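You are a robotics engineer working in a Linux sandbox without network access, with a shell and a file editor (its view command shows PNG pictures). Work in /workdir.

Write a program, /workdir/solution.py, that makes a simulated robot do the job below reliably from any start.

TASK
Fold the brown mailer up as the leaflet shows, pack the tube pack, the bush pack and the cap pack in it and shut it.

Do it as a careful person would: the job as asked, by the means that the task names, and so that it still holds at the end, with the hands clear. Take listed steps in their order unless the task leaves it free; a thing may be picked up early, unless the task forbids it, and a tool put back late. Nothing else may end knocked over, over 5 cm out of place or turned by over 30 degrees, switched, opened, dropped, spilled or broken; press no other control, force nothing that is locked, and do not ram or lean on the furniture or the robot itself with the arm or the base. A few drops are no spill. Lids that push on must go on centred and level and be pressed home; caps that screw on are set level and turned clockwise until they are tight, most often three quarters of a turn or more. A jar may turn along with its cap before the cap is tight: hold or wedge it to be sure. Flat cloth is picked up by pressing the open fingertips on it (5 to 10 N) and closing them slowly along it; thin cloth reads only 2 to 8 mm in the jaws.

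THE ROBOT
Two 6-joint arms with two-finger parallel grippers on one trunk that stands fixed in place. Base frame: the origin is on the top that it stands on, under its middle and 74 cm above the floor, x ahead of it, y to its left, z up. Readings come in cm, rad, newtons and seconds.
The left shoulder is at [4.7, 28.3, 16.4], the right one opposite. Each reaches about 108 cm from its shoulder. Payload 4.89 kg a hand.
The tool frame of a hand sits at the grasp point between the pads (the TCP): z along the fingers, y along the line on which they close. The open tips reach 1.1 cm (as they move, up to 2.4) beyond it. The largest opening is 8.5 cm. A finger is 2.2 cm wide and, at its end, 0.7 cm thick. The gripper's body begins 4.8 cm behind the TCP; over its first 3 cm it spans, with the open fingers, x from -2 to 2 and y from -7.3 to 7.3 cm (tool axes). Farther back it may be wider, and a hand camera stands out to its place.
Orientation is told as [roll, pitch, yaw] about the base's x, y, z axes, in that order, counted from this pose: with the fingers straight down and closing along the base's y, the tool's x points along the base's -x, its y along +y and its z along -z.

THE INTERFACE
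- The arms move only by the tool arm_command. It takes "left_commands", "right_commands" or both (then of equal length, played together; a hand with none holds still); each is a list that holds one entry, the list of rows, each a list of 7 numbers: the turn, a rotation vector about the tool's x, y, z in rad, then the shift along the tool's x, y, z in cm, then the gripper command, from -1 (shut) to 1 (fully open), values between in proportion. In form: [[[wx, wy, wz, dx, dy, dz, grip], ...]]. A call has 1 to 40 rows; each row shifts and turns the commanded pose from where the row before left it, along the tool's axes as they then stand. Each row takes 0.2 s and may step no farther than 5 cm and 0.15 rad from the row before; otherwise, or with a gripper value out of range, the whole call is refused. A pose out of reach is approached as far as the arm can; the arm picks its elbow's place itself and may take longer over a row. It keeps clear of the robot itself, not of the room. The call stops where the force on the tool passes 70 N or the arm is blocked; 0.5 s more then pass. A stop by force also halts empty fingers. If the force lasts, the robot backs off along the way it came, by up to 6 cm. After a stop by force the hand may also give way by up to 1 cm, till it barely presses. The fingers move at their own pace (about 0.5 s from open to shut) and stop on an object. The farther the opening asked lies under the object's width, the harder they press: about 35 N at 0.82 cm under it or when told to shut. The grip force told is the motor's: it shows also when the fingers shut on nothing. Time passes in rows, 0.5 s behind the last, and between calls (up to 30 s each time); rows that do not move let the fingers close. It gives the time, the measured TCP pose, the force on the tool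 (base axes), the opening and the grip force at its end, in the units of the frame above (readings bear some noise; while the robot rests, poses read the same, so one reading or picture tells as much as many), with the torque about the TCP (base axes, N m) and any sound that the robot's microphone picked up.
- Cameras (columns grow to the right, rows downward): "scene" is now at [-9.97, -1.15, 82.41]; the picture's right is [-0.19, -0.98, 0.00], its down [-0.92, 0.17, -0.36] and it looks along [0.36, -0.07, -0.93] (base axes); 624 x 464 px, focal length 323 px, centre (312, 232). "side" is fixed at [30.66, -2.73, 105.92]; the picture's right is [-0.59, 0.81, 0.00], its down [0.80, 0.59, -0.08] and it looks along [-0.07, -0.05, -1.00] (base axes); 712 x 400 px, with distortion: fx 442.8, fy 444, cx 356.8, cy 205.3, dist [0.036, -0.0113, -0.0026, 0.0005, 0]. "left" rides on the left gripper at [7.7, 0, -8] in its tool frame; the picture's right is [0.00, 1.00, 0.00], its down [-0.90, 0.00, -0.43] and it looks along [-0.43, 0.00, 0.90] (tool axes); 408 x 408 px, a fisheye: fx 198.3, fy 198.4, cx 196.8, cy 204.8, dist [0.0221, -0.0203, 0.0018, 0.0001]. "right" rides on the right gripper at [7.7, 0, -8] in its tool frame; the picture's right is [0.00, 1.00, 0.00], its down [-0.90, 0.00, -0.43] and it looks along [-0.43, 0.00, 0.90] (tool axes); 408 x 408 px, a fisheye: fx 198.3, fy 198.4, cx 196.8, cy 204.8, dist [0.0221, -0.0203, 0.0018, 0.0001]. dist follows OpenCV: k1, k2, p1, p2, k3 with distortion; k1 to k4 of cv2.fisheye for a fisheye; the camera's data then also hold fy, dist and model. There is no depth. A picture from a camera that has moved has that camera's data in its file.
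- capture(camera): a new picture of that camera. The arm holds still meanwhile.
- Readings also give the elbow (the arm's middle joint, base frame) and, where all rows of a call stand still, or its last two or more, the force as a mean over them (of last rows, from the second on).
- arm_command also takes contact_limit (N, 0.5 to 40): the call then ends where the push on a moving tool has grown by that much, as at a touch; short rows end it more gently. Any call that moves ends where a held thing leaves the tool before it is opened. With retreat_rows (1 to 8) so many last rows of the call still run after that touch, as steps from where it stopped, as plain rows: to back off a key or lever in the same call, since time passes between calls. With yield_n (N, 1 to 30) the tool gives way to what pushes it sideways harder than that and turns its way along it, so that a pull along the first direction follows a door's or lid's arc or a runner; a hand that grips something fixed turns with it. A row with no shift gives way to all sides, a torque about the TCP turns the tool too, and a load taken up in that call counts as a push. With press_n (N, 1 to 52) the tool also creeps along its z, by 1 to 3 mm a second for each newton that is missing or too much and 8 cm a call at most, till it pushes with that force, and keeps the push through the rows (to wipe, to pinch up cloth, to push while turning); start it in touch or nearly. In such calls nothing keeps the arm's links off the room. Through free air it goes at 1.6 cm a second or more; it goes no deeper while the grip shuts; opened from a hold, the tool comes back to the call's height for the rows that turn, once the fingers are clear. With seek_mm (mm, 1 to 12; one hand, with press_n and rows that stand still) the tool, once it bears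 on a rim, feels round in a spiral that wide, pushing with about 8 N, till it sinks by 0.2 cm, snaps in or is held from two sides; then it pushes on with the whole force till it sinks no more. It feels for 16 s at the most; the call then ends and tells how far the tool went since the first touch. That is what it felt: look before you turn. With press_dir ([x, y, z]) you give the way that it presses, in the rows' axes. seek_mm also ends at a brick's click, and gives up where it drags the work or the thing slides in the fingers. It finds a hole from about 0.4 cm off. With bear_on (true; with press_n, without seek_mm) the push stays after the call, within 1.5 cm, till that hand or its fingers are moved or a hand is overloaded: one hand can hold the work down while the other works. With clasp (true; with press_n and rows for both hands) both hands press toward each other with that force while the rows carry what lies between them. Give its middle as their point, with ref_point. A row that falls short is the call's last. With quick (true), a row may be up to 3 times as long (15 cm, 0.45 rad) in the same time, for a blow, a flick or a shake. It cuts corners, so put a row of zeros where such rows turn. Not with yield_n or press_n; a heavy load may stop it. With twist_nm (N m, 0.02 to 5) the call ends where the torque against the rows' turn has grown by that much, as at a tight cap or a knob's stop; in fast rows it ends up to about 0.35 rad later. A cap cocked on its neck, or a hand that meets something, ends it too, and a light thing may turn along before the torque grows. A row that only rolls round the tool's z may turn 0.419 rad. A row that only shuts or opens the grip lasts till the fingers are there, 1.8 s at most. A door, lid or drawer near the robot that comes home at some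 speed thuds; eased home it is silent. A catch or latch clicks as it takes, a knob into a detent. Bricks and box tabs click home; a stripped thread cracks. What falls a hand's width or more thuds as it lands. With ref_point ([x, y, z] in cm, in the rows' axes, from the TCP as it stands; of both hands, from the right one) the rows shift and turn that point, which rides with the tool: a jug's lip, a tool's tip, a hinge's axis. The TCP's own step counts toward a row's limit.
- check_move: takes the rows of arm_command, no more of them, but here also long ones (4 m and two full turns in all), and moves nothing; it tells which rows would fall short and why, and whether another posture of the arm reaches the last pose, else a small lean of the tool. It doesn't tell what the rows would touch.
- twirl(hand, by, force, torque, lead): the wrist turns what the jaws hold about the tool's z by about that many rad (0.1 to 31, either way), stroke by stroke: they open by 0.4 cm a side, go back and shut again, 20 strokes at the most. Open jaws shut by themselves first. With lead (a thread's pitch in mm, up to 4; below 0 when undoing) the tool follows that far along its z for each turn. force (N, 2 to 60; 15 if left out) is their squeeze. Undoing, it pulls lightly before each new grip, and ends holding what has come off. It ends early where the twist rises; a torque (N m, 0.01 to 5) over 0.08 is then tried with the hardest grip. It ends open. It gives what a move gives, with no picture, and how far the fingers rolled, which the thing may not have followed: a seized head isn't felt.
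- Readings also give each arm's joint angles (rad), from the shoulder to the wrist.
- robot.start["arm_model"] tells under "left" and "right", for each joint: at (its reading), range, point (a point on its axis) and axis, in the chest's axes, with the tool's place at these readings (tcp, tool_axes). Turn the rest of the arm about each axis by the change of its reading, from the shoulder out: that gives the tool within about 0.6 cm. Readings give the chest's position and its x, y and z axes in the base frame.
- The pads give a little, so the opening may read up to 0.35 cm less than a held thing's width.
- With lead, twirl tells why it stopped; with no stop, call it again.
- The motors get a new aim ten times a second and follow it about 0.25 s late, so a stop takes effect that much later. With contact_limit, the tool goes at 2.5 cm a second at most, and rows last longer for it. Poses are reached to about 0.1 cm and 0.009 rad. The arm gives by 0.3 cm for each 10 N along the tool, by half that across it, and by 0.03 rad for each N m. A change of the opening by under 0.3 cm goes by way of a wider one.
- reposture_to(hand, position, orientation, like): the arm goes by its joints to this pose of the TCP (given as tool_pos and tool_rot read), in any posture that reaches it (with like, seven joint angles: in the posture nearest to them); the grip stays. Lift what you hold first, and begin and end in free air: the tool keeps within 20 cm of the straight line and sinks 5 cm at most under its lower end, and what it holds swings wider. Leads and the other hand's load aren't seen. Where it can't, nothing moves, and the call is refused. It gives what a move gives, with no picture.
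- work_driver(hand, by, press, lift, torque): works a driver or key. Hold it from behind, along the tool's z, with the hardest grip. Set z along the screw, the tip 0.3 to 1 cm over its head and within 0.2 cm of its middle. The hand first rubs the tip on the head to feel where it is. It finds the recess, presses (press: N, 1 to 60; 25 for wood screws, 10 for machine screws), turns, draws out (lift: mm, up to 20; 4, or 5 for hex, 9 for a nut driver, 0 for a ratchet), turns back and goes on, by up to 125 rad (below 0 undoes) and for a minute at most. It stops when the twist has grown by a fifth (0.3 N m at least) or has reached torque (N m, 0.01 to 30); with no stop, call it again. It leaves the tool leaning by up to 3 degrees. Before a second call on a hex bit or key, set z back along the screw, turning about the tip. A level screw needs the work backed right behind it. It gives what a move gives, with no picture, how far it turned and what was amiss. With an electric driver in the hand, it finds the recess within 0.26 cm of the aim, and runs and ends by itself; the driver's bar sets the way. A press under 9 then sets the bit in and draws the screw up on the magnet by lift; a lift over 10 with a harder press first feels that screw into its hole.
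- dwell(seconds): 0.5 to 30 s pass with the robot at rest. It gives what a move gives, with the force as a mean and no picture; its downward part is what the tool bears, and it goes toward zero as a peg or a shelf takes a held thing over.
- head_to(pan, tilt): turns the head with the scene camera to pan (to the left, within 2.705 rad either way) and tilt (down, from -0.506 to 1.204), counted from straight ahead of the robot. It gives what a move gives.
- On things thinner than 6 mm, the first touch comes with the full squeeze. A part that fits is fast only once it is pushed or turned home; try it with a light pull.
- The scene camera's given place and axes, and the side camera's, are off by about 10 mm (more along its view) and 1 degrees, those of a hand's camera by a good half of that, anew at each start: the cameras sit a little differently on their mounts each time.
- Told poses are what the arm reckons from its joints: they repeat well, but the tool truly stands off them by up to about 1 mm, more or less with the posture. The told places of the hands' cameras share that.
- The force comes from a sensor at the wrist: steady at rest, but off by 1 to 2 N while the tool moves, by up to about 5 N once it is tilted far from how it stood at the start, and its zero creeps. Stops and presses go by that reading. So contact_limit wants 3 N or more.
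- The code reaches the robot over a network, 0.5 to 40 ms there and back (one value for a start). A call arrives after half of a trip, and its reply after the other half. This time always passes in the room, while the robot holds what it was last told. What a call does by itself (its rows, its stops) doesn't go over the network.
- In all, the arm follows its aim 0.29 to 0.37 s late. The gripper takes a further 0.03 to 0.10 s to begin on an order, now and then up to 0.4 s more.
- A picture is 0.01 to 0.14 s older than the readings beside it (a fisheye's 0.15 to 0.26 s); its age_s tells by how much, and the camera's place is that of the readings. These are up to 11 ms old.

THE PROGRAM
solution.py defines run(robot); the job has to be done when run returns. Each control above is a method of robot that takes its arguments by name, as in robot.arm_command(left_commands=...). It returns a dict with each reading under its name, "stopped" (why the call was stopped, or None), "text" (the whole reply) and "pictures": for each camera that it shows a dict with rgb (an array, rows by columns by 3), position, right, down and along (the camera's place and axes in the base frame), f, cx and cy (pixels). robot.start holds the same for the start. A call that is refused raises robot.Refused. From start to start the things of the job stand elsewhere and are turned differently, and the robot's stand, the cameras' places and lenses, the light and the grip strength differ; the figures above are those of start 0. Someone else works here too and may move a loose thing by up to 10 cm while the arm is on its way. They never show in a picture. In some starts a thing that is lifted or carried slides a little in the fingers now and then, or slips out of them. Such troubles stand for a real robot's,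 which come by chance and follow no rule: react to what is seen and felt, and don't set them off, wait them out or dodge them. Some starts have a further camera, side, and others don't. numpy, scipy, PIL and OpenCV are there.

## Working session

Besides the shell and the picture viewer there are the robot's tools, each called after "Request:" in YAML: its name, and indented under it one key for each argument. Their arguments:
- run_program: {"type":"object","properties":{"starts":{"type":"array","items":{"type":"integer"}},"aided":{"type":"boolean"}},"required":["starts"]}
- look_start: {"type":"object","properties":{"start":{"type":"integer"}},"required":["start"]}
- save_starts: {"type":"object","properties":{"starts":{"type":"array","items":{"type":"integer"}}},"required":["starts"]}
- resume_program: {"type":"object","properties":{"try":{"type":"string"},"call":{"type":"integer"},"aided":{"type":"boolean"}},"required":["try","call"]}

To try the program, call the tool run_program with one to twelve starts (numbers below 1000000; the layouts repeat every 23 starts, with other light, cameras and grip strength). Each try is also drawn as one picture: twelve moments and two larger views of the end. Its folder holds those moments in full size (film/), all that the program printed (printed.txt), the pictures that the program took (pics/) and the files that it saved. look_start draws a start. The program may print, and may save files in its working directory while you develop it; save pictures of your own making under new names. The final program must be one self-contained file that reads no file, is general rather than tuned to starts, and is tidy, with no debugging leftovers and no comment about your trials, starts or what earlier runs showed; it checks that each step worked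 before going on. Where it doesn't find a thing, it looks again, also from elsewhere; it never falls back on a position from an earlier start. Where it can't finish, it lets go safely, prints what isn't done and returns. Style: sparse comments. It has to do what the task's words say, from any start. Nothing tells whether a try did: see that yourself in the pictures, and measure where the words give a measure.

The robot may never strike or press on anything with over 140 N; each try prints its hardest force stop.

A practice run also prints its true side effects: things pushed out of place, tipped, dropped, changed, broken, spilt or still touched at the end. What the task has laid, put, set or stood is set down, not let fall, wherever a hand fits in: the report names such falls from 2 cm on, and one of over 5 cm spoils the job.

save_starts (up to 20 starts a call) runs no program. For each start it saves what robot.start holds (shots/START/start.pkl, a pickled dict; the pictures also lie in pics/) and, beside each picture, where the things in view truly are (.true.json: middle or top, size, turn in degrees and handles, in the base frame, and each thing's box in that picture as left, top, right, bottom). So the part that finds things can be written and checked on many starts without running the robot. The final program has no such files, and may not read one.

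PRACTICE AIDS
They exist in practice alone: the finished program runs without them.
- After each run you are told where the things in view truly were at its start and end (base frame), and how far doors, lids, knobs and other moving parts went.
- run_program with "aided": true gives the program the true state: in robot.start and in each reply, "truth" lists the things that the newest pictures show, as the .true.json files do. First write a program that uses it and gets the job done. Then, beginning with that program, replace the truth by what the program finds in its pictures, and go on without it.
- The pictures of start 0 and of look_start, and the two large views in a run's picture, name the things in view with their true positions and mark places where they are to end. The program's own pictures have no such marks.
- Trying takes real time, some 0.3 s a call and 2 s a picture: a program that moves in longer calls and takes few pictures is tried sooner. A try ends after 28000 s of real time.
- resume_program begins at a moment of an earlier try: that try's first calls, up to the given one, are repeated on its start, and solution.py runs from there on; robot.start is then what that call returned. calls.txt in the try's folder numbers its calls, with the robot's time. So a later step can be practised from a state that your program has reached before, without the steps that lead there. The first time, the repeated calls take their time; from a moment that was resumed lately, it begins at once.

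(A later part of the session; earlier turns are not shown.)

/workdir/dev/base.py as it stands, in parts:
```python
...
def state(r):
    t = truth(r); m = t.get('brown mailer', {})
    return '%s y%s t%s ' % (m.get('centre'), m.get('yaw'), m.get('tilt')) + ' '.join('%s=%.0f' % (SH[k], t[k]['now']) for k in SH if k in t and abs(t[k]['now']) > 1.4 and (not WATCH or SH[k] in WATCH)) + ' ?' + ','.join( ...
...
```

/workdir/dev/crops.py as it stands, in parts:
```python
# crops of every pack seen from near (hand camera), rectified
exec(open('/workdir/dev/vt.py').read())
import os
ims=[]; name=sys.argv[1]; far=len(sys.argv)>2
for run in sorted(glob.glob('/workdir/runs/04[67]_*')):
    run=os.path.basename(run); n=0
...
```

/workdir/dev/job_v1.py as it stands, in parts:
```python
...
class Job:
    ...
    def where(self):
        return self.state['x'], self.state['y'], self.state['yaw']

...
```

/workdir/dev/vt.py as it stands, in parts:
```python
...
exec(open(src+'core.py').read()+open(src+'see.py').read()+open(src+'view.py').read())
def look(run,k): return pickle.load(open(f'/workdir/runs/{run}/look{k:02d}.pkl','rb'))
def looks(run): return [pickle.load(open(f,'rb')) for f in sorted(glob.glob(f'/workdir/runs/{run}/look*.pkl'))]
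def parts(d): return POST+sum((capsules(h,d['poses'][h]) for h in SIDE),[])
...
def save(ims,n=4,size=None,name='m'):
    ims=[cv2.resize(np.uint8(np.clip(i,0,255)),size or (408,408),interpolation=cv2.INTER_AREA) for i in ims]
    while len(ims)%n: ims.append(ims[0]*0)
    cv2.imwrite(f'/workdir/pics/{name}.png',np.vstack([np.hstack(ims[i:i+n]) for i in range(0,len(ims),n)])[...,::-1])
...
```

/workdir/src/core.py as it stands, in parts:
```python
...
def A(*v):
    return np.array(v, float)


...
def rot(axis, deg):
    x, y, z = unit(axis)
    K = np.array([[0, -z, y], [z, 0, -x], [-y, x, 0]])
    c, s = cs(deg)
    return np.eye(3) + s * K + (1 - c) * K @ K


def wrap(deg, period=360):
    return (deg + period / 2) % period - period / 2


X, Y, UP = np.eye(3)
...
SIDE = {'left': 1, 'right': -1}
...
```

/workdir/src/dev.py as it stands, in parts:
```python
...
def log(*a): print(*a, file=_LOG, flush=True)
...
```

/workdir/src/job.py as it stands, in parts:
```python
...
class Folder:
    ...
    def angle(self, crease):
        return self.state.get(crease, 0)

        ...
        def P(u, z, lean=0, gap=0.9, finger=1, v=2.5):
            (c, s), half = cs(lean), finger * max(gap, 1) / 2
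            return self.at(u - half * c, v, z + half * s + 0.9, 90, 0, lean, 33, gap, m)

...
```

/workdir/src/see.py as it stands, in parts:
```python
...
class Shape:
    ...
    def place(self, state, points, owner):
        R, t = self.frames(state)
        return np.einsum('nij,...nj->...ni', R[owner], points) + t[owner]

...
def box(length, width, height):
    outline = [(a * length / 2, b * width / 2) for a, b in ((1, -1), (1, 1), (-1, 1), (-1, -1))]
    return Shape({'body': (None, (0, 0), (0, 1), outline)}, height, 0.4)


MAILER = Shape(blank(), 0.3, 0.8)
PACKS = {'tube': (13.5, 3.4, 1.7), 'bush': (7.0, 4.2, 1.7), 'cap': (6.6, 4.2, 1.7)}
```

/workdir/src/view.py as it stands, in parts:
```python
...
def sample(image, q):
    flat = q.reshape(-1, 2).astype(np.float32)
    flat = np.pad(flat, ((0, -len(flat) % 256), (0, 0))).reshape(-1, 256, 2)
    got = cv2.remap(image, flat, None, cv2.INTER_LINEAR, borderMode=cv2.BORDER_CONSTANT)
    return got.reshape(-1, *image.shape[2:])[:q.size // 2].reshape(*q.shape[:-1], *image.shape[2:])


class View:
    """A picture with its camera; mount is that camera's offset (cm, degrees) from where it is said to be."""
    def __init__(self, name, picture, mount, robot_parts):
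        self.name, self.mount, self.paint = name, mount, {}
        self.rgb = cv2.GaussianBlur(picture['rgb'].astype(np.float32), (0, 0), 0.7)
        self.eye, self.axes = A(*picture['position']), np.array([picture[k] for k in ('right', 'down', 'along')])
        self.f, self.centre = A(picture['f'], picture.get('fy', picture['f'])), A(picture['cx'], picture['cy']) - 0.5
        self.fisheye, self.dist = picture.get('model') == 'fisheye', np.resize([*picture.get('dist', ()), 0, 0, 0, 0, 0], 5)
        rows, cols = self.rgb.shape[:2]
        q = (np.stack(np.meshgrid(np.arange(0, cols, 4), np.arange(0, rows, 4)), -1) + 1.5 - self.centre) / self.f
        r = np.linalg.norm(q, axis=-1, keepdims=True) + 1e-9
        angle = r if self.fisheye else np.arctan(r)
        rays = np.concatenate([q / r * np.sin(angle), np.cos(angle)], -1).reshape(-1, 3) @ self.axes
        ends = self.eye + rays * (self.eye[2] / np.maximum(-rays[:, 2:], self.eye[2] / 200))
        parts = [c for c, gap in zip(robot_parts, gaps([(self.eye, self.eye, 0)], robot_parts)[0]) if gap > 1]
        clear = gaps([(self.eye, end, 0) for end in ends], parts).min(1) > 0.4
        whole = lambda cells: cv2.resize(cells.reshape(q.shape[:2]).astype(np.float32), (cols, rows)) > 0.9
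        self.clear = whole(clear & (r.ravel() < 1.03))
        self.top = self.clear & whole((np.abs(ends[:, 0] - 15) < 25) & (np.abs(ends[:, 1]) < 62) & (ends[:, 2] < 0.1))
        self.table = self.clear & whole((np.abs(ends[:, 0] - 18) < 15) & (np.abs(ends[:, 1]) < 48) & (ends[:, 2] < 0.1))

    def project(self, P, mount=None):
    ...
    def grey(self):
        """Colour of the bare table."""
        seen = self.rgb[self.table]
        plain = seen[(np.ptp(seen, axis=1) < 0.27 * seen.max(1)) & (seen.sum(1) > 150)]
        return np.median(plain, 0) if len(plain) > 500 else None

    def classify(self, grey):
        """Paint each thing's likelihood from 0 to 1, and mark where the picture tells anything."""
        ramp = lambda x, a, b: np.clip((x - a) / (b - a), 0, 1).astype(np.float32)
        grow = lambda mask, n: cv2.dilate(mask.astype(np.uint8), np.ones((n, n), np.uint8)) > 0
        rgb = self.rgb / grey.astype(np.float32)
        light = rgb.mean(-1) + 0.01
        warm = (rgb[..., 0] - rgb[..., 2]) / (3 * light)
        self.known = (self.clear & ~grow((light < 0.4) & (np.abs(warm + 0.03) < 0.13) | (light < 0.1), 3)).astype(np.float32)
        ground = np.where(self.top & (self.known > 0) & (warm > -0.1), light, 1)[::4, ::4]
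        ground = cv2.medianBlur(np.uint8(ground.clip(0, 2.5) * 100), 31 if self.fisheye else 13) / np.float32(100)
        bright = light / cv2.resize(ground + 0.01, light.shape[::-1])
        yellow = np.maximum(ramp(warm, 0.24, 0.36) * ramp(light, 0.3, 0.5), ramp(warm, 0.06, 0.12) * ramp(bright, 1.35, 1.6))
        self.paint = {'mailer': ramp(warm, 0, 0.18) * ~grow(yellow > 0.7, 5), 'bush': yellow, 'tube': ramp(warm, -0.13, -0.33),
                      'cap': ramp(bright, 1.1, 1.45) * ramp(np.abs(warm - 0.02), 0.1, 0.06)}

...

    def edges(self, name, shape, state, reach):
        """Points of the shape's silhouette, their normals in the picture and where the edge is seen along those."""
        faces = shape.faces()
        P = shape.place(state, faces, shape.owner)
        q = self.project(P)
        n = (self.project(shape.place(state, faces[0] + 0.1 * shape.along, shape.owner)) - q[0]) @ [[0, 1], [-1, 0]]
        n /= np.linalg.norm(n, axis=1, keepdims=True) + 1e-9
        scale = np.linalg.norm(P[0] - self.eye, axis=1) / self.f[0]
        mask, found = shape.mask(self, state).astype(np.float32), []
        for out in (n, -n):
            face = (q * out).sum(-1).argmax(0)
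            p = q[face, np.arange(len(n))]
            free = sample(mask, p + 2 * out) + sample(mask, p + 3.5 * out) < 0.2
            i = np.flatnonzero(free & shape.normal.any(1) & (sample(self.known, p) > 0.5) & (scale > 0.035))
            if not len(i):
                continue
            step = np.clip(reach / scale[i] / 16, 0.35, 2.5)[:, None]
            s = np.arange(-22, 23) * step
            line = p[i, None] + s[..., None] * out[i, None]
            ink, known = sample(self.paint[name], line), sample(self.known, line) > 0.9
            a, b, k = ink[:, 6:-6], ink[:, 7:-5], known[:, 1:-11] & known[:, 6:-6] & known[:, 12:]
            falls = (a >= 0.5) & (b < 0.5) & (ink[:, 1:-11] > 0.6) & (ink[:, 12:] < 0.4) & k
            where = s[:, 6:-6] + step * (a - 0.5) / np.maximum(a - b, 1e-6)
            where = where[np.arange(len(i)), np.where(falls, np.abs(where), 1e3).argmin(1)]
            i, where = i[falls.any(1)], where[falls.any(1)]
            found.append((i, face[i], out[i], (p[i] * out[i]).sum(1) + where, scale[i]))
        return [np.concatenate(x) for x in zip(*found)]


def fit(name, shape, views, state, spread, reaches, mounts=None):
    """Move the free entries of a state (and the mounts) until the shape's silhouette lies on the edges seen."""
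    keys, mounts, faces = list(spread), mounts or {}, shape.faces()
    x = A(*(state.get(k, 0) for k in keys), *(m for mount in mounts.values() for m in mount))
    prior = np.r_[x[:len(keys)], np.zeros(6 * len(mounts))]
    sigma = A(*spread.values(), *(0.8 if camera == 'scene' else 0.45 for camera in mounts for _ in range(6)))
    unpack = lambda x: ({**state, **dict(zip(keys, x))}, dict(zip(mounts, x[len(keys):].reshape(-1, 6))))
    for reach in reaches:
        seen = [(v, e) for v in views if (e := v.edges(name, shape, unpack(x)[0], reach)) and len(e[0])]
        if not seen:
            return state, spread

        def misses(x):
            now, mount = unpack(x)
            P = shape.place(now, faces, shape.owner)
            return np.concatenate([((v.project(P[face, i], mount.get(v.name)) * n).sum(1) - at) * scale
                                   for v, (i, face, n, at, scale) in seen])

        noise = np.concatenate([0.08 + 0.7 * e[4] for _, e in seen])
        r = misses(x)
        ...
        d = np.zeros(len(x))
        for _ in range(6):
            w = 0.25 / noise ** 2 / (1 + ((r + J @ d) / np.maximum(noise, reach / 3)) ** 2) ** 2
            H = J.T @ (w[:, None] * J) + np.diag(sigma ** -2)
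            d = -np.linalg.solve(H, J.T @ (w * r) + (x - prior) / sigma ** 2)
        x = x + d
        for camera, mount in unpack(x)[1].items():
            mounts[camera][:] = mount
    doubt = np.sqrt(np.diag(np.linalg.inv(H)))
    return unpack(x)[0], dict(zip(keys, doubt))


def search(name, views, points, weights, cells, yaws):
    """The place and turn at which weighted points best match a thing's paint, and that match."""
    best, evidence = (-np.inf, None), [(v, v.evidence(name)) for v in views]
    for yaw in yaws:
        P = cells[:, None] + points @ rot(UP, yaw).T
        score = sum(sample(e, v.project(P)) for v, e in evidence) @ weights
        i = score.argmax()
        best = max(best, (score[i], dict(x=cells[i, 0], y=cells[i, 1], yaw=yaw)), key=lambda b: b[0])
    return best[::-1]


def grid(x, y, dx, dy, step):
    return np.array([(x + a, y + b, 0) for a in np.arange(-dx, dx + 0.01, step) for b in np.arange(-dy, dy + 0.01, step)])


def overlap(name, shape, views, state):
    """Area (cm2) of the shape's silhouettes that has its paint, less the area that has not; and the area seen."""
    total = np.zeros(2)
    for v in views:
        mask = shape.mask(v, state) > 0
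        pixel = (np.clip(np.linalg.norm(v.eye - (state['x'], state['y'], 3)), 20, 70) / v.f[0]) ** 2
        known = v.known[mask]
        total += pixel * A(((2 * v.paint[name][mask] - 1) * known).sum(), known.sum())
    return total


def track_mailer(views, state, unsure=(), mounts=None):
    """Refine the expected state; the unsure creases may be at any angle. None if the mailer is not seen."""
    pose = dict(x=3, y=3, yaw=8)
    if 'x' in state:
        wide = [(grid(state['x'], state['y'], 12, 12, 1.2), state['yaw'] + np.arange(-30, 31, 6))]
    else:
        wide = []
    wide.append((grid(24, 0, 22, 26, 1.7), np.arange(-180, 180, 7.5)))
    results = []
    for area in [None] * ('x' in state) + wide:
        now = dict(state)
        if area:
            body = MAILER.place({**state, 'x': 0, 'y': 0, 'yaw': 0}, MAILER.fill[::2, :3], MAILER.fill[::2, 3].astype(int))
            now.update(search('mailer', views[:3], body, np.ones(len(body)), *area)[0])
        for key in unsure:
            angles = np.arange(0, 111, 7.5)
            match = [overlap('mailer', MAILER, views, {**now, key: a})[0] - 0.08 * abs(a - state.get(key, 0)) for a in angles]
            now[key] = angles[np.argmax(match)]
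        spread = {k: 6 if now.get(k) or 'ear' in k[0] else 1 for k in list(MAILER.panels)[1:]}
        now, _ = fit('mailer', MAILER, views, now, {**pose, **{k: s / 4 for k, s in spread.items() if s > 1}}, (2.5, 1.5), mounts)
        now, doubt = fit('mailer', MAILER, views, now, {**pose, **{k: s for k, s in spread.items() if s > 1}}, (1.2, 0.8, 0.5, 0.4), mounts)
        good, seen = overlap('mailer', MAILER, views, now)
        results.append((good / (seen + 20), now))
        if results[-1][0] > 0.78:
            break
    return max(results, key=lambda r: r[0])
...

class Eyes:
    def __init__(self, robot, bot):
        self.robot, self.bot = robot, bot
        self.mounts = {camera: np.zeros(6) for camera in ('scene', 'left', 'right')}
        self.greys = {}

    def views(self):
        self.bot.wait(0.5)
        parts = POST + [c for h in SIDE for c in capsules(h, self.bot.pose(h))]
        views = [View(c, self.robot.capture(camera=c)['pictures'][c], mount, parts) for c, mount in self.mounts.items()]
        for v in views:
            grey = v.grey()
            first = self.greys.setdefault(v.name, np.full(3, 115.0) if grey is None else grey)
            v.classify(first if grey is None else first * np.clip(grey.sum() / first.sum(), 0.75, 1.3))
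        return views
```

View /workdir/pics/m.png

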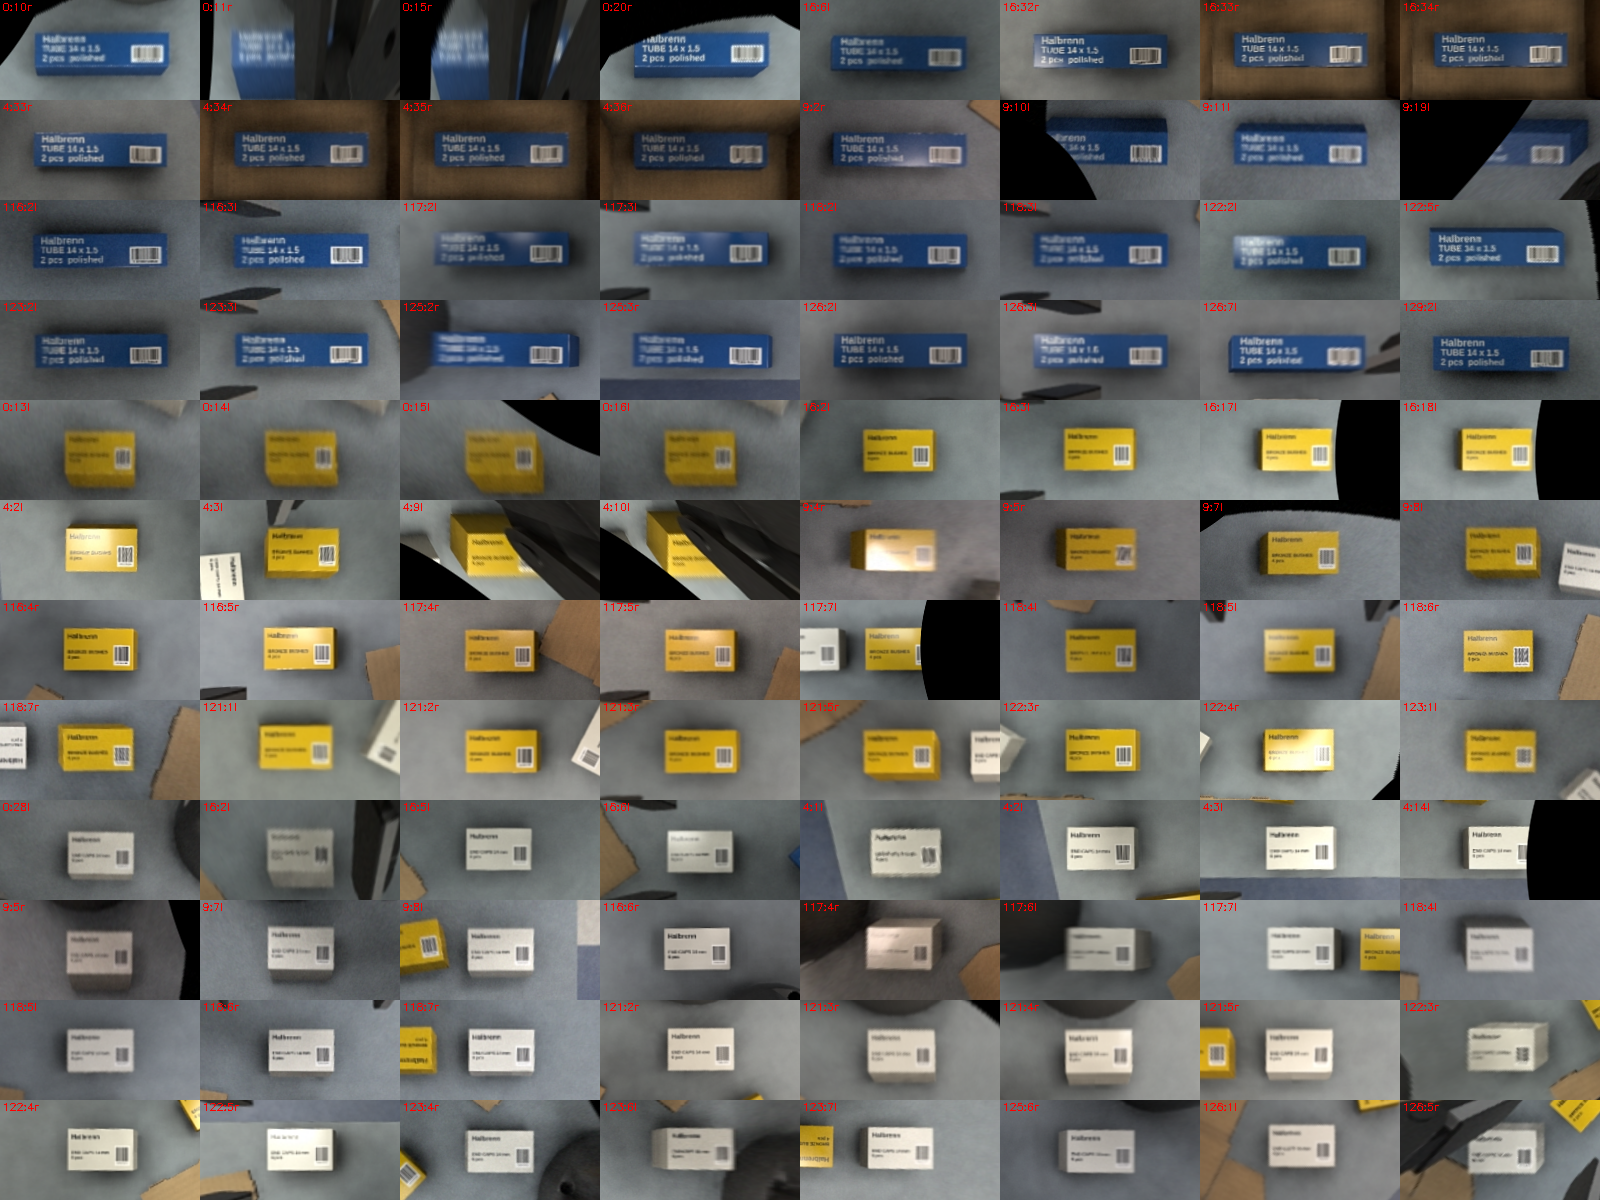

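```bash
cd /workdir; python3 - <<'EOF'
import re
s=open('src/view.py').read()
a=s.index("        ground = np.where(self.top &"); b=s.index("    def edges(")
s=s[:a]+'''        yellow = (rgb[..., 1] - rgb[..., 2]) / (3 * light)
        glare = ramp(light, 1.4, 1.9)
        self.card = ramp(warm, 0, 0.18) * ~grow(yellow > 0.22, 5)
        self.tones = {'tube': (ramp(warm, 0, -0.3) + 0.5 * glare, ramp(warm, -0.12, -0.3)),
                      'bush': (ramp(yellow, 0.1, 0.25) + glare, ramp(yellow, 0.13, 0.23)),
                      'cap': (np.log(light.clip(0.5)) / 0.3 - 2 * ramp(np.abs(warm), 0.08, 0.25), ramp(np.abs(warm - 0.02), 0.14, 0.08))}

'''+s[b:]
s=s.replace("self.name, self.mount, self.paint = name, mount, {}","self.name, self.mount = name, mount")
s=re.sub(r"        self.top = .*\n","",s)
s=s.replace('''"""Paint each thing's likelihood from 0 to 1, and mark where the picture tells anything."""''','''"""Mark where the picture tells anything, how much it looks like card, and each pack's contrast and hue."""''')
s=s.replace("def edges(self, name, shape, state, reach):","def edges(self, state, reach):").replace('''"""Points of the shape's silhouette, their normals in the picture and where the edge is seen along those."""
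        faces = shape.faces()''','''"""Points of the mailer's silhouette, their normals in the picture and where the edge is seen along those."""
        shape, faces = MAILER, MAILER.faces()''').replace("sample(self.paint[name], line)","sample(self.card, line)")
s=s.replace("def fit(name, shape, views, state","def fit(views, state").replace("until the shape's silhouette","until the mailer's silhouette").replace("mounts or {}, shape.faces()","mounts or {}, MAILER.faces()").replace("v.edges(name, shape, unpack(x)[0], reach)","v.edges(unpack(x)[0], reach)").replace("P = shape.place(now, faces, shape.owner)","P = MAILER.place(now, faces, MAILER.owner)")
s=s.replace("            return state, spread\n","            return state\n").replace('''    doubt = np.sqrt(np.diag(np.linalg.inv(H)))
    return unpack(x)[0], dict(zip(keys, doubt))''','''    return unpack(x)[0]''')
a=s.index("def search("); b=s.index("class Eyes")
s=s[:a]+'''def grid(x, y, dx, dy, step):
    return np.stack(np.meshgrid(x + np.arange(-dx, dx + 0.01, step), y + np.arange(-dy, dy + 0.01, step), 0), -1).reshape(-1, 3)


def search(rate, cells, yaws):
    """The best rating over places and turns, and where it is."""
    scores = np.array([rate(cells, rot(UP, yaw)) for yaw in yaws])
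    turn, i = np.unravel_index(scores.argmax(), scores.shape)
    return scores.max(), dict(x=cells[i, 0], y=cells[i, 1], yaw=yaws[turn])


def overlap(views, state):
    """Area (cm2) of the mailer's silhouettes that looks like card, less the area that does not; and the area seen."""
    total = np.zeros(2)
    for v in views:
        mask = MAILER.mask(v, state) > 0
        pixel = (np.clip(np.linalg.norm(v.eye - (state['x'], state['y'], 3)), 20, 70) / v.f[0]) ** 2
        known = v.known[mask]
        total += pixel * A(((2 * v.card[mask] - 1) * known).sum(), known.sum())
    return total


def track_mailer(views, state, unsure=(), mounts=None):
    """How well the mailer is seen, and its state refined from the expected one; the unsure creases may be at any angle."""
    pose, results = dict(x=3, y=3, yaw=8), []
    body = MAILER.place({**state, 'x': 0, 'y': 0, 'yaw': 0}, MAILER.fill[::2, :3], MAILER.fill[::2, 3].astype(int))
    areas = [(grid(24, 0, 22, 26, 1.7), np.arange(-180, 180, 7.5))]
    if 'x' in state:
        areas[:0] = None, (grid(state['x'], state['y'], 12, 12, 1.2), state['yaw'] + np.arange(-30, 31, 6))

    def rate(cells, R):
        return sum(sample((2 * v.card - 1) * v.known, v.project(cells[:, None] + body @ R.T)) for v in views[:3]).sum(1)

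    for area in areas:
        now = {**state, **(search(rate, *area)[1] if area else {})}
        for key in unsure:
            now[key] = max(np.arange(0, 111, 7.5), key=lambda a: overlap(views, {**now, key: a})[0] - 0.08 * abs(a - state.get(key, 0)))
        loose = [k for k in list(MAILER.panels)[1:] if now.get(k) or 'ear' in k[0]]
        now = fit(views, now, {**pose, **dict.fromkeys(loose, 1.5)}, (2.5, 1.5), mounts)
        now = fit(views, now, {**pose, **dict.fromkeys(loose, 6)}, (1.2, 0.8, 0.5, 0.4), mounts)
        good, seen = overlap(views, now)
        results.append((good / (seen + 20), now))
        if results[-1][0] > 0.78:
            break
    return max(results, key=lambda r: r[0])


def rate_pack(name, views, x, y, z, dx, dy, step):
    """Rates places of a pack by its hue and by the contrast along each side of its top, in a map made of all views."""
    length, width, height = PACKS[name]
    corner, pixel = A(x - dx - 9, y - dy - 9), step / 2
    xy = corner + pixel * np.stack(np.meshgrid(np.arange((2 * dx + 18) / pixel), np.arange((2 * dy + 18) / pixel)), -1)
    total, weight = 0, 1e-3
    for v in views:
        layers = np.dstack([*v.tones[name], v.known])
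        top, foot = (sample(layers, v.project(np.insert(xy, 2, level, -1))) for level in (z + height, z))
        w = (top[..., 2] > 0.99) * (30 / np.hypot(np.linalg.norm(xy - v.eye[:2], axis=-1), v.eye[2])) ** 2
        beside = np.where(foot[..., 2] > 0.99, np.minimum(top[..., 0], foot[..., 0]), top[..., 0])
        total, weight = total + w[..., None] * np.dstack([top[..., 0], beside, top[..., 1]]), weight + w[..., None]
    tone, beside, hue = cv2.split(cv2.GaussianBlur(np.float32(total / weight), (0, 0), 0.7))
    along = np.linspace(-0.8, 0.8, 5 if step > 0.3 else 12)
    sides = np.array([[(a, b) if i else (b, a) for a in along] for i in (0, 1) for b in (-1, 1)])
    inset = np.where(np.abs(sides) == 1, sides, 0) * (0.15 + 0.6 * step)
    sides = sides * (length / 2, width / 2)

    def rate(cells, R):
        read = lambda image, P: sample(image, (cells[:, None, None, :2] + P @ R[:2, :2].T - corner) / pixel)
        contrast = np.tanh(read(tone, sides - inset) - read(beside, sides + inset)).mean(-1)
        return (contrast.mean(-1) + contrast.min(-1)) / 2 * np.minimum(1, 2 * read(hue, 0.7 * sides).mean((1, 2)))
    return rate


def find_pack(name, views, near=None, reach=12):
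    """Pose of a pack lying on the table or in the mailer, or None."""
    x, y, z, dx, dy = (near['x'], near['y'], near['z'], reach, reach) if near else (18, 0, 0, 28, 68)
    match, pack = search(rate_pack(name, views, x, y, z, dx, dy, 0.7), grid(x, y, dx, dy, 0.7), np.arange(0, 180, 7.5))
    x, y, yaw = pack.values()
    fine, pack = search(rate_pack(name, views, x, y, z, 1, 1, 0.15), grid(x, y, 1.2, 1.2, 0.15), yaw + np.arange(-12, 13, 1.5))
    return match, fine, {**pack, 'z': z}


'''+s[b:]
open('src/view.py','w').write(s)
EOF
cat > dev/p1.py <<'EOF'
exec(open('/workdir/dev/vt.py').read())
import os
mode=sys.argv[1]; pat=sys.argv[2] if len(sys.argv)>2 else '04[67]_*'
rows=[]
for run in sorted(glob.glob('/workdir/runs/'+pat)):
    run=os.path.basename(run); L=looks(run); mounts=L[-1]['mounts']; greys=dict(L[-1]['greys'])
    def V(d,cams=('scene','left','right')):
        out=[View(c,d['pics'][c],mounts[c],parts(d)) for c in cams]
        for v in out:
            g=v.grey(); f=greys[v.name]; v.classify(f if g is None else f*np.clip(g.sum()/f.sum(),0.75,1.3))
        return out
    def rep(k,name,t,res):
        m,f,p=res
        if t is None: return print(run[9:],k,name,'unseen m%.2f f%.2f'%(m,f),np.round([p['x'],p['y']]))
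        e=A(p['x']-t['centre'][0],p['y']-t['centre'][1]); a=wrap(p['yaw']-t['yaw'],180); rows.append((name,m,f,np.linalg.norm(e),abs(a)))
        if np.linalg.norm(e)>(0.9 if mode=='survey' else 0.45) or abs(a)>(9 if mode=='survey' else 3.5) or m<0.4: print(run[9:],k,name,'m%.2f f%.2f'%(m,f),np.round(e,1),round(a,1),'at',np.round(t['centre'],1))
    if mode=='survey':
        v=V(L[0])+V(L[1]); T={**L[0]['things'],**L[1]['things']}
        for name in PACKS: t0=time.time(); rep(1,name,T.get(name+' pack'),find_pack(name,v))
    else:
        for k,d in enumerate(L[2:],2):
            for h in SIDE:
                v=None
                for name in PACKS:
                    t=d['things'].get(name+' pack')
                    if not t: continue
                    c=A(*t['centre']); p,R,_=d['poses'][h]; r=R.T@(c-p)
                    if not (6<r[2]<20 and np.hypot(*r[:2])<(9 if c[2]>1.05 else 5)): continue
                    v=v or V(d,(h,)); t0=time.time(); rep(str(k)+h[0],name,t,find_pack(name,v,dict(x=c[0]+0.9,y=c[1]-0.5,z=0.3*(c[2]>1.05)),6))
print('time',time.time()-t0)
for name in PACKS:
    r=np.array([x[1:] for x in rows if x[0]==name]); print(name,len(r),'m',np.percentile(r[:,0],[0,10,50]).round(2),'f',np.percentile(r[:,1],[0,10,50]).round(2),'e',np.percentile(r[:,2],[50,90,100]).round(2),'a',np.percentile(r[:,3],[50,90,100]).round(1))
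EOF
(python3 dev/p1.py survey > /tmp/s.txt 2>&1 &) ; python3 dev/p1.py near; sleep 45; cat /tmp/s.txt
```

```text
0 23l tube m0.37 f0.48 [-0.1  0.2] 0.0 at [ 18.3 -35.    0.9]
0 24l tube m0.32 f0.55 [ 0.2 -0.2] 0.0 at [29.4  0.2  1.2]
0 25l tube m0.33 f0.56 [ 0.2 -0.2] 0.0 at [29.4  0.2  1.2]
0 26l tube m0.35 f0.22 [0.3 0.3] -0.5 at [25.7  0.1  1.2]
0 27l tube m0.35 f0.23 [ 0.3 -0.2] 1.0 at [25.7  0.1  1.2]
0 29l tube m0.32 f0.21 [ 0.3 -0.2] 2.5 at [25.6  0.2  1.2]
0 29l bush m0.39 f0.55 [ 0.1 -0. ] -0.5 at [30.5  3.6  1.2]
0 30l tube m0.32 f0.22 [ 0.2 -0.2] 1.0 at [25.6  0.2  1.2]
0 30l bush m0.39 f0.53 [ 0.1 -0. ] -0.5 at [30.5  3.6  1.2]
16 32r tube m0.27 f0.34 [-0.1  0.1] 0.0 at [ 27.4 -60.    0.9]
16 33r tube m0.25 f0.30 [-0.1  0.1] 0.0 at [29.3 -0.2  1.2]
16 34r tube m0.26 f0.31 [-0.1  0.1] 0.0 at [29.3 -0.2  1.2]
16 35r tube m0.28 f0.33 [0.1 0.2] 1.5 at [24.8 -0.1  1.2]
16 36r tube m0.28 f0.34 [0.1 0.1] 0.0 at [24.8 -0.1  1.2]
16 37r tube m0.26 f0.43 [0.1 0.1] 2.0 at [24.1  0.   1.2]
16 38r tube m0.27 f0.35 [0.1 0.2] 0.5 at [24.1  0.   1.2]
16 39r tube m0.31 f0.24 [0.1 0.4] 0.5 at [24.1  0.   1.2]
4 33r tube m0.32 f0.51 [-0.1  0.1] 1.0 at [ 23.2 -55.7   0.9]
4 34r tube m0.24 f0.33 [-0.2  0.1] 0.5 at [28.4 -0.1  1.2]
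4 35r tube m0.24 f0.34 [-0.1  0.1] 0.5 at [28.4 -0.1  1.2]
4 36r tube m0.24 f0.36 [0.1 0.2] 0.5 at [24.3  0.   1.2]
4 37r tube m0.22 f0.35 [0.1 0.2] 0.5 at [24.3  0.   1.2]
4 39l tube m0.34 f0.46 [-0.2 -0. ] 0.0 at [23.6  0.1  1.2]
4 40l tube m0.35 f0.48 [-0.2 -0. ] 0.0 at [23.6  0.1  1.2]
4 44r tube m0.25 f0.31 [0.1 0.1] 1.5 at [25.5 -0.1  1.2]
4 44r bush m0.37 f0.31 [-0.1  0.2] -1.0 at [30.5  4.   1.2]
4 45r tube m0.25 f0.28 [0.1 0.1] 3.0 at [25.5 -0.1  1.2]
4 45r bush m0.34 f0.30 [-0.1  0.2] -1.0 at [30.5  4.   1.2]
4 47l tube m0.33 f0.52 [-0.2 -0. ] 0.0 at [25.5 -0.2  1.2]
4 47l bush m0.37 f0.28 [-0.4 -0.2] 0.5 at [30.6  4.   1.2]
4 48l tube m0.32 f0.51 [-0.2 -0. ] 0.0 at [25.5 -0.2  1.2]
4 48l bush m0.37 f0.28 [-0.4 -0.2] -1.0 at [30.6  4.   1.2]
4 54l tube m0.00 f0.00 [-6.3 -7.7] 78.0 at [26.8 -0.1  1.2]
4 54r bush m0.00 f0.00 [ 3.3 -3.8] -1.0 at [32.   4.1  1.2]
4 54r cap m0.23 f0.23 [ 5.6 -7.7] 85.5 at [31.8 -4.2  1.2]
9 2r tube m0.16 f0.20 [0.1 0.1] 0.5 at [25.8 37.5  0.9]
9 4r bush m0.21 f0.22 [-1.2  1.1] -1.5 at [  9.9 -20.8   0.9]
9 39r tube m0.10 f0.14 [0.1 0.2] -1.0 at [25.8 37.5  0.9]
9 41r tube m0.16 f0.20 [0.1 0.1] 0.5 at [25.8 37.5  0.9]
9 43r tube m0.16 f0.18 [ 0.1 -0. ] 0.5 at [25.8 37.5  0.9]
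9 45r tube m0.16 f0.19 [ 0.1 -0. ] 0.5 at [25.8 37.5  0.9]
9 47r tube m0.16 f0.19 [ 0.1 -0. ] 0.5 at [25.8 37.5  0.9]
116 2l tube m0.35 f0.58 [0.1 0. ] 1.5 at [ 22.3 -37.5   0.9]
116 3l tube m0.34 f0.51 [0.1 0.1] 0.0 at [ 31.9 -31.4   0.9]
117 2l tube m0.19 f0.22 [-0.1 -0.2] 1.5 at [ 25.7 -44.9   0.9]
117 3l tube m0.18 f0.26 [-0.  -0.1] 1.5 at [ 31.8 -27.1   0.9]
118 3l tube m0.35 f0.51 [-0.   0.1] 0.0 at [ 31.7 -33.    0.9]
122 2l tube m0.22 f0.35 [-0.2  0.2] 2.0 at [ 20.3 -44.9   0.9]
123 2l tube m0.30 f0.58 [0.1 0.1] 2.0 at [ 22.8 -44.2   0.9]
123 3l tube m0.39 f0.54 [-0.1  0.2] 0.0 at [ 31.9 -27.1   0.9]
125 2r tube m0.31 f0.51 [-0.  -0.1] 0.0 at [  0.4 -27.2   0.9]
125 5r bush m0.39 f0.50 [ 0.1 -0.2] 1.5 at [31.8 27.   0.9]
126 3l tube m0.30 f0.35 [-0.2 -0.1] 1.5 at [ 32.  -27.    0.9]
133 2r tube m0.38 f0.57 [0.2 0.2] -0.5 at [24.  43.8  0.9]
133 3l bush m0.39 f0.43 [ 0.1 -0.1] -0.5 at [ 19.2 -30.7   0.9]
time 0.05935192108154297
tube 49 m [0.   0.16 0.3 ] f [0.   0.2  0.35] e [0.21 0.34 9.95] a [ 0.5  2.  78. ]
bush 37 m [0.   0.37 0.52] f [0.   0.29 0.66] e [0.21 0.41 5.07] a [1.  1.7 3. ]
cap 29 m [0.23 0.8  0.9 ] f [0.23 0.9  0.97] e [0.21 0.28 9.52] a [ 0.5  1.5 85.5]
16 1 tube m0.29 f0.29 [-0.5  0.7] 7.5 at [ 27.4 -60.    0.9]
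4 1 tube m0.28 f0.20 [0.1 1.3] 10.0 at [ 23.2 -55.7   0.9]
9 1 tube m0.26 f0.34 [ 0.1 -0.1] -1.0 at [25.8 37.5  0.9]
9 1 bush m0.17 f0.16 [0.1 0.3] 6.0 at [  9.9 -20.8   0.9]
117 1 tube m0.29 f0.31 [-0.2  0.3] 1.5 at [ 25.7 -44.9   0.9]
118 1 tube m0.32 f0.38 [0.3 0.2] 0.0 at [ 27.6 -39.1   0.9]
121 1 tube m0.30 f0.32 [-0.1  0. ] 1.0 at [ 15.3 -29.5   0.9]
122 1 tube m0.28 f0.33 [0.2 0.7] 2.0 at [ 20.3 -44.9   0.9]
123 1 tube m0.29 f0.27 [-0.1  0. ] 2.0 at [ 22.8 -44.2   0.9]
125 1 tube m0.30 f0.31 [0.5 0.2] 7.5 at [  0.4 -27.2   0.9]
126 1 tube m0.31 f0.35 [-0.2  0.1] 2.0 at [ 19.4 -41.3   0.9]
129 1 tube m0.33 f0.36 [-0.2  0.1] 0.0 at [ 20.3 -38.3   0.9]
133 1 tube m0.34 f0.28 [-0. -0.] 2.5 at [24.  43.8  0.9]
134 1 tube m0.31 f0.34 [-0.2  0.3] 4.0 at [ 23.4 -35.9   0.9]
134 1 bush m0.34 f0.37 [-0.1 -0.1] 0.5 at [31.1 32.9  0.9]
137 1 tube m0.34 f0.32 [0.1 0.1] 1.0 at [ 22.5 -30.3   0.9]
time 0.91634202003479
tube 16 m [0.26 0.28 0.31] f [0.2  0.27 0.33] e [0.27 0.79 1.3 ] a [ 1.8  7.5 10. ]
bush 16 m [0.17 0.37 0.45] f [0.16 0.37 0.47] e [0.18 0.31 0.38] a [1.5 4.2 6. ]
cap 16 m [0.87 0.9  0.94] f [0.9  0.91 0.94] e [0.15 0.2  0.29] a [0.5 1.5 1.5]
```

```bash
cd /workdir; cat > dev/p2.py <<'EOF'
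exec(open('/workdir/dev/vt.py').read())
import os
D=[]
for run in sorted(glob.glob('/workdir/runs/04[67]_*')):
    run=os.path.basename(run); L=looks(run); mounts=L[-1]['mounts']; greys=dict(L[-1]['greys']); cnt={}
    for k,d in enumerate(L[2:],2):
        for h in SIDE:
            for name in PACKS:
                t=d['things'].get(name+' pack')
                if not t: continue
                c=A(*t['centre']); p,R,_=d['poses'][h]; r=R.T@(c-p)
                if not (6<r[2]<20 and np.hypot(*r[:2])<(9 if c[2]>1.05 else 5)): continue
                key=name,c[2]>1.05; cnt[key]=cnt.get(key,0)+1
                if cnt[key]>1: continue
                v=View(h,d['pics'][h],mounts[h],parts(d)); g=v.grey(); f=greys[h]; g=f if g is None else f*np.clip(g.sum()/f.sum(),0.75,1.3)
                s=box(*PACKS[name]); st=dict(x=c[0],y=c[1],z=c[2]-0.85,yaw=t['yaw']); e=s.normal.any(1); out=''
                for off in (-0.3,0.8):
                    px=sample(v.rgb,v.project(s.place(st,(s.rim+off*s.normal+UP*0.85)[e],s.owner[e])))/g
                    l=px.mean(1); w=(px[:,0]-px[:,2])/(3*l); y=(px[:,1]-px[:,2])/(3*l); P=lambda x:'%5.2f %5.2f %5.2f'%tuple(np.percentile(x,[15,50,85]))
                    out+=' | L '+P(l)+(' w '+P(w) if name!='bush' else ' y '+P(y))
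                D.append('%s %4s %d'%(name[:3],run[9:],key[1])+out)
print('\n'.join(sorted(D)))
EOF
python3 dev/p2.py
```

```text
bus    0 0 | L  0.90  0.94  1.14 y  0.22  0.32  0.33 | L  0.63  0.84  0.89 y -0.00  0.00  0.00
bus    0 1 | L  0.72  0.90  0.96 y  0.25  0.30  0.33 | L  0.19  0.33  0.61 y -0.17  0.10  0.12
bus    4 0 | L  0.95  1.14  1.26 y  0.28  0.33  0.37 | L  0.64  0.81  1.04 y -0.00  0.00  0.00
bus    4 1 | L  0.82  0.95  1.09 y  0.13  0.23  0.30 | L  0.23  0.39  0.48 y  0.06  0.10  0.12
bus    9 0 | L  1.28  1.64  2.29 y  0.02  0.09  0.18 | L  0.53  1.01  1.16 y  0.00  0.01  0.17
bus   16 0 | L  0.83  0.98  1.08 y  0.28  0.33  0.35 | L  0.56  0.71  0.90 y -0.00 -0.00  0.00
bus  116 0 | L  0.90  1.01  1.16 y  0.27  0.32  0.35 | L  0.60  0.70  0.91 y -0.00  0.00  0.00
bus  117 0 | L  1.09  1.24  1.40 y  0.17  0.24  0.29 | L  0.61  0.91  1.11 y -0.00  0.00  0.01
bus  118 0 | L  0.89  0.98  1.08 y  0.26  0.31  0.36 | L  0.58  0.72  0.88 y -0.00  0.00  0.00
bus  121 0 | L  1.16  1.36  1.47 y  0.18  0.28  0.32 | L  0.70  1.13  1.28 y  0.00  0.00  0.01
bus  122 0 | L  0.93  1.04  1.08 y  0.26  0.32  0.35 | L  0.63  0.80  0.87 y -0.00 -0.00  0.00
bus  123 0 | L  0.93  1.23  1.32 y  0.14  0.23  0.28 | L  0.52  0.94  1.10 y -0.00  0.00  0.00
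bus  125 0 | L  0.88  1.09  1.22 y  0.26  0.32  0.35 | L  0.60  0.84  1.00 y -0.00  0.00  0.00
bus  126 0 | L  0.96  1.29  1.51 y  0.09  0.25  0.30 | L  0.76  1.08  1.16 y -0.00  0.00  0.00
bus  129 0 | L  1.36  1.54  1.71 y  0.08  0.14  0.22 | L  0.78  1.20  1.39 y -0.00  0.00  0.00
bus  133 0 | L  1.34  1.46  1.72 y  0.12  0.16  0.23 | L  0.42  0.79  1.20 y -0.00 -0.00  0.23
bus  134 0 | L  0.96  1.05  1.20 y  0.25  0.31  0.34 | L  0.71  0.81  0.95 y -0.00 -0.00  0.00
bus  137 0 | L  0.86  1.03  2.02 y  0.07  0.29  0.34 | L  0.54  0.77  1.26 y -0.00  0.00  0.15
cap    4 0 | L  1.48  1.70  2.00 w  0.03  0.04  0.04 | L  0.60  1.00  1.19 w -0.00 -0.00  0.00
cap    4 1 | L  0.95  1.18  1.40 w  0.05  0.06  0.08 | L  0.31  0.39  0.59 w  0.10  0.19  0.20
cap    9 0 | L  1.61  1.83  2.13 w  0.04  0.04  0.05 | L  0.68  0.73  1.21 w -0.01  0.00  0.03
cap   16 0 | L  1.17  1.39  1.42 w  0.04  0.04  0.05 | L  0.56  0.72  0.81 w -0.00 -0.00 -0.00
cap  116 0 | L  0.89  1.60  1.69 w  0.04  0.05  0.05 | L  0.70  0.75  0.85 w  0.00  0.00  0.00
cap  117 0 | L  1.09  1.30  1.47 w  0.04  0.05  0.05 | L  0.25  0.60  0.69 w -0.00  0.01  0.05
cap  118 0 | L  1.53  1.70  1.80 w  0.04  0.04  0.05 | L  0.67  0.82  0.99 w -0.01 -0.00 -0.00
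cap  121 0 | L  1.54  1.60  1.74 w  0.03  0.04  0.05 | L  0.66  0.89  1.10 w -0.00  0.00  0.05
cap  122 0 | L  1.47  1.53  1.66 w  0.04  0.05  0.05 | L  0.67  0.76  0.81 w -0.00  0.00  0.00
cap  123 0 | L  1.23  1.32  1.37 w  0.04  0.04  0.04 | L  0.36  0.70  0.82 w -0.01 -0.00  0.05
cap  125 0 | L  1.58  1.69  1.80 w  0.05  0.05  0.05 | L  0.68  0.80  0.88 w  0.00  0.00  0.04
cap  126 0 | L  1.25  1.48  1.65 w  0.03  0.05  0.05 | L  0.65  0.75  0.99 w -0.01 -0.00  0.05
cap  129 0 | L  1.31  1.45  1.52 w  0.04  0.04  0.05 | L  0.49  0.89  0.94 w -0.00  0.00  0.01
cap  133 0 | L  1.47  1.59  1.67 w  0.03  0.03  0.04 | L  0.48  0.83  1.00 w -0.01 -0.01 -0.00
cap  134 0 | L  1.69  1.80  1.90 w  0.02  0.03  0.04 | L  0.46  0.81  1.17 w -0.00  0.01  0.05
cap  137 0 | L  1.82  1.87  1.88 w  0.04  0.04  0.05 | L  0.74  0.96  1.13 w -0.01 -0.00 -0.00
tub    0 0 | L  0.55  0.66  0.78 w -0.35 -0.30 -0.17 | L  0.59  0.81  0.90 w -0.01 -0.00 -0.00
tub    0 1 | L  0.48  0.52  0.65 w -0.31 -0.24 -0.13 | L  0.43  0.52  0.65 w  0.18  0.20  0.21
tub    4 0 | L  0.53  0.57  0.68 w -0.34 -0.30 -0.18 | L  0.53  0.76  0.86 w -0.01 -0.00 -0.00
tub    4 1 | L  0.49  0.60  0.74 w -0.28 -0.21 -0.11 | L  0.38  0.54  0.63 w  0.19  0.20  0.22
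tub    9 0 | L  0.57  0.91  1.31 w -0.33 -0.19 -0.08 | L  0.73  0.94  1.25 w -0.00  0.00  0.01
tub   16 0 | L  0.45  0.56  1.07 w -0.35 -0.31 -0.09 | L  0.52  0.65  0.99 w -0.00 -0.00  0.00
tub   16 1 | L  0.48  0.55  0.70 w -0.29 -0.21 -0.12 | L  0.38  0.49  0.58 w  0.18  0.19  0.21
tub  116 0 | L  0.51  0.58  0.72 w -0.35 -0.33 -0.23 | L  0.48  0.70  0.86 w -0.01 -0.01 -0.00
tub  117 0 | L  0.52  0.60  1.19 w -0.34 -0.21 -0.06 | L  0.58  0.67  1.02 w -0.01 -0.00  0.00
tub  118 0 | L  0.61  0.68  0.78 w -0.37 -0.33 -0.20 | L  0.52  0.83  1.01 w -0.01 -0.01 -0.00
tub  122 0 | L  0.56  0.70  1.27 w -0.27 -0.21 -0.04 | L  0.47  0.74  0.96 w -0.01 -0.01 -0.00
tub  123 0 | L  0.50  0.53  0.58 w -0.38 -0.32 -0.21 | L  0.50  0.66  0.76 w -0.01 -0.01 -0.00
tub  125 0 | L  0.56  0.61  0.76 w -0.39 -0.33 -0.17 | L  0.39  0.67  0.89 w -0.01 -0.01 -0.00
tub  126 0 | L  0.50  0.60  0.79 w -0.35 -0.32 -0.17 | L  0.46  0.77  0.93 w -0.01 -0.00  0.00
tub  129 0 | L  0.58  0.69  1.04 w -0.33 -0.16 -0.07 | L  0.27  0.84  0.93 w -0.01 -0.00  0.01
tub  133 0 | L  0.53  0.63  0.86 w -0.34 -0.23 -0.12 | L  0.32  0.66  0.86 w -0.00 -0.00  0.01
tub  134 0 | L  0.49  0.61  0.82 w -0.36 -0.33 -0.27 | L  0.49  0.82  1.04 w -0.01 -0.01 -0.00
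```

```bash
cd /workdir; python3 - <<'EOF'
s=open('src/view.py').read()
a=s.index("        yellow = (rgb[..., 1]"); b=s.index("    def edges(")
s=s[:a]+'''        blue, yellow, glow = -warm * light, (rgb[..., 1] - rgb[..., 2]) / 3, np.log(light.clip(0.5))
        self.card = ramp(warm, 0, 0.18) * ~grow(yellow > 0.22 * light, 5)
        self.tones = {'tube': (2.5 * ramp(blue, 0, 0.16), 2 * ramp(blue, 0.04, 0.1)),
                      'bush': (2 * ramp(yellow, 0, 0.3) + glow, 2.5 * ramp(yellow, 0.14, 0.21)),
                      'cap': (3.3 * glow - 2 * ramp(np.abs(warm), 0.08, 0.25), 3 * ramp(np.abs(warm - 0.04), 0.1, 0.06) - 1.8)}

'''+s[b:]
s=s.replace("np.minimum(1, 2 * read(hue, 0.7 * sides).mean((1, 2)))","read(hue, 0.8 * sides).mean((1, 2)).clip(0, 1)")
s=s.replace("contrast = np.tanh(read(tone, sides - inset) - read(beside, sides + inset)).mean(-1)","contrast = np.tanh(read(tone, sides - inset) - read(beside, sides + inset)).mean(-1)")
open('src/view.py','w').write(s)
s=open('dev/p1.py').read()
s=s.replace("or m<0.4","or m<0.55")
s=s.replace("        for name in PACKS: t0=time.time(); rep(1,name,T.get(name+' pack'),find_pack(name,v))","""        for name in PACKS:
            t0=time.time(); rep(1,name,T.get(name+' pack'),find_pack(name,v)); false(name,v,T.get(name+' pack'),(18,0,0,28,68),run,1)
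            false(name,v[:3],T.get(name+' pack'),(18,0,0,28,68),run,0); false(name,v[3:],T.get(name+' pack'),(18,0,0,28,68),run,-1)""")
s=s.replace("6))\nprint('time'","6)); false(name,v,t,(c[0],c[1],0.3*(c[2]>1.05),13,13),run,k)\nprint('time'")
s=s.replace("rows=[]","""rows=[]; F={n:[] for n in PACKS}
def false(name,v,t,a,run,k):
    G=grid(*a[:2],*a[3:],0.7)
    if t: G=G[np.linalg.norm(G[:,:2]-t['centre'][:2],axis=1)>7]
    m,p=search(rate_pack(name,v,*a,0.7),G,np.arange(0,180,7.5)); F[name].append((round(float(m),2),run[9:],k,round(p['x']),round(p['y'])))""")
s+="for n in F: print(n,sorted(F[n])[::-1][:6])\n"
open('dev/p1.py','w').write(s)
EOF
(python3 dev/p1.py survey > /tmp/s.txt 2>&1 &) ; python3 dev/p1.py near; while pgrep -f "p1.py survey" >/dev/null; do sleep 3; done; cat /tmp/s.txt
```

```text
4 49l bush m0.46 f0.28 [-1.5 -0.6] 57.5 at [30.6  4.   1.2]
4 54l tube m0.00 f0.01 [7.1 6.5] 0.0 at [26.8 -0.1  1.2]
4 54r bush m0.00 f-0.00 [-6.3 -7.7] 77.0 at [32.   4.1  1.2]
4 54r cap m0.00 f0.01 [-4.8 -7.7] 78.0 at [31.8 -4.2  1.2]
9 4r bush m0.50 f0.63 [ 0.1 -0.1] 0.0 at [  9.9 -20.8   0.9]
137 3r bush m0.94 f0.96 [ 0.5 -0.2] 0.0 at [31.6 43.6  0.9]
time 0.10372734069824219
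tube 49 m [0.   0.63 0.77] f [0.01 0.4  0.89] e [0.11 0.28 9.59] a [0.5 1.1 1.5]
bush 37 m [0.   0.78 0.86] f [0.   0.87 0.95] e [0.14 0.38 9.95] a [ 0.5  1.5 77. ]
cap 29 m [0.  0.8 0.9] f [0.01 0.9  0.97] e [0.21 0.28 9.1 ] a [ 0.5  1.5 78. ]
tube [(0.24, '117', 3, 41, -39), (0.22, '123', 3, 36, -33), (0.22, '118', 3, 35, -39), (0.2, '134', 2, 35, -35), (0.19, '4', 33, 29, -60), (0.18, '134', 3, 36, -20)]
bush [(0.01, '9', 4, 7, -14), (0.01, '4', 49, 28, -3), (0.01, '137', 3, 34, 37), (0.01, '133', 3, 23, -25), (0.01, '126', 5, 35, 46), (0.01, '126', 4, 27, 47)]
cap [(0.54, '9', 7, 4, -23), (0.45, '126', 7, 36, -30), (0.44, '117', 6, -3, 37), (0.42, '4', 2, 29, 13), (0.4, '121', 5, 38, 22), (0.37, '123', 6, 9, 27)]
time 2.1252777576446533
tube 16 m [0.73 0.77 0.83] f [0.62 0.72 0.86] e [0.21 0.32 0.51] a [0.5 1.2 1.5]
bush 16 m [0.61 0.78 0.85] f [0.74 0.8  0.87] e [0.16 0.22 0.34] a [0.5 1.5 2. ]
cap 16 m [0.86 0.9  0.93] f [0.89 0.9  0.94] e [0.15 0.2  0.29] a [0.5 1.5 1.5]
tube [(0.55, '4', 1, 10, 62), (0.55, '4', 0, 10, 62), (0.53, '4', -1, 18, 58), (0.47, '133', -1, 16, 57), (0.42, '0', -1, 14, 62), (0.27, '133', 1, 15, 57)]
bush [(0.01, '9', -1, 16, -25), (0.01, '122', -1, 26, 24), (0.01, '118', -1, 13, 23), (0.0, '9', 1, 17, -23), (0.0, '9', 0, 17, -21), (0.0, '4', 1, 17, 30)]
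cap [(0.67, '137', 1, -9, -19), (0.66, '137', -1, -9, -19), (0.63, '129', 1, -10, -7), (0.63, '129', -1, -10, -7), (0.62, '9', 1, 44, 24), (0.6, '9', 0, 44, 25)]
```

```bash
cd /workdir; cat > /tmp/c.py <<'EOF'
exec(open('/workdir/dev/vt.py').read())
ims=[]
for run,x,y in (('046_start4',10,62),('047_start137',-9,-19),('047_start129',-10,-7),('046_start9',44,24)):
    L=looks(run)
    for d in L[:2]:
        for cam in ('scene','left','right'):
            v=View(cam,d['pics'][cam],L[-1]['mounts'][cam],parts(d)); v.classify(L[-1]['greys'][cam])
            u,w=np.meshgrid(np.arange(-12,12,0.1),np.arange(12,-12,-0.1)); q=v.project(np.stack([u+x,w+y,u*0+1.7],-1))
            ims.append(sample(v.rgb,q)*(0.4+0.6*sample(v.known,q))[...,None])
save(ims,6,(240,240))
EOF
python3 /tmp/c.py
```

```text
(no output)
```

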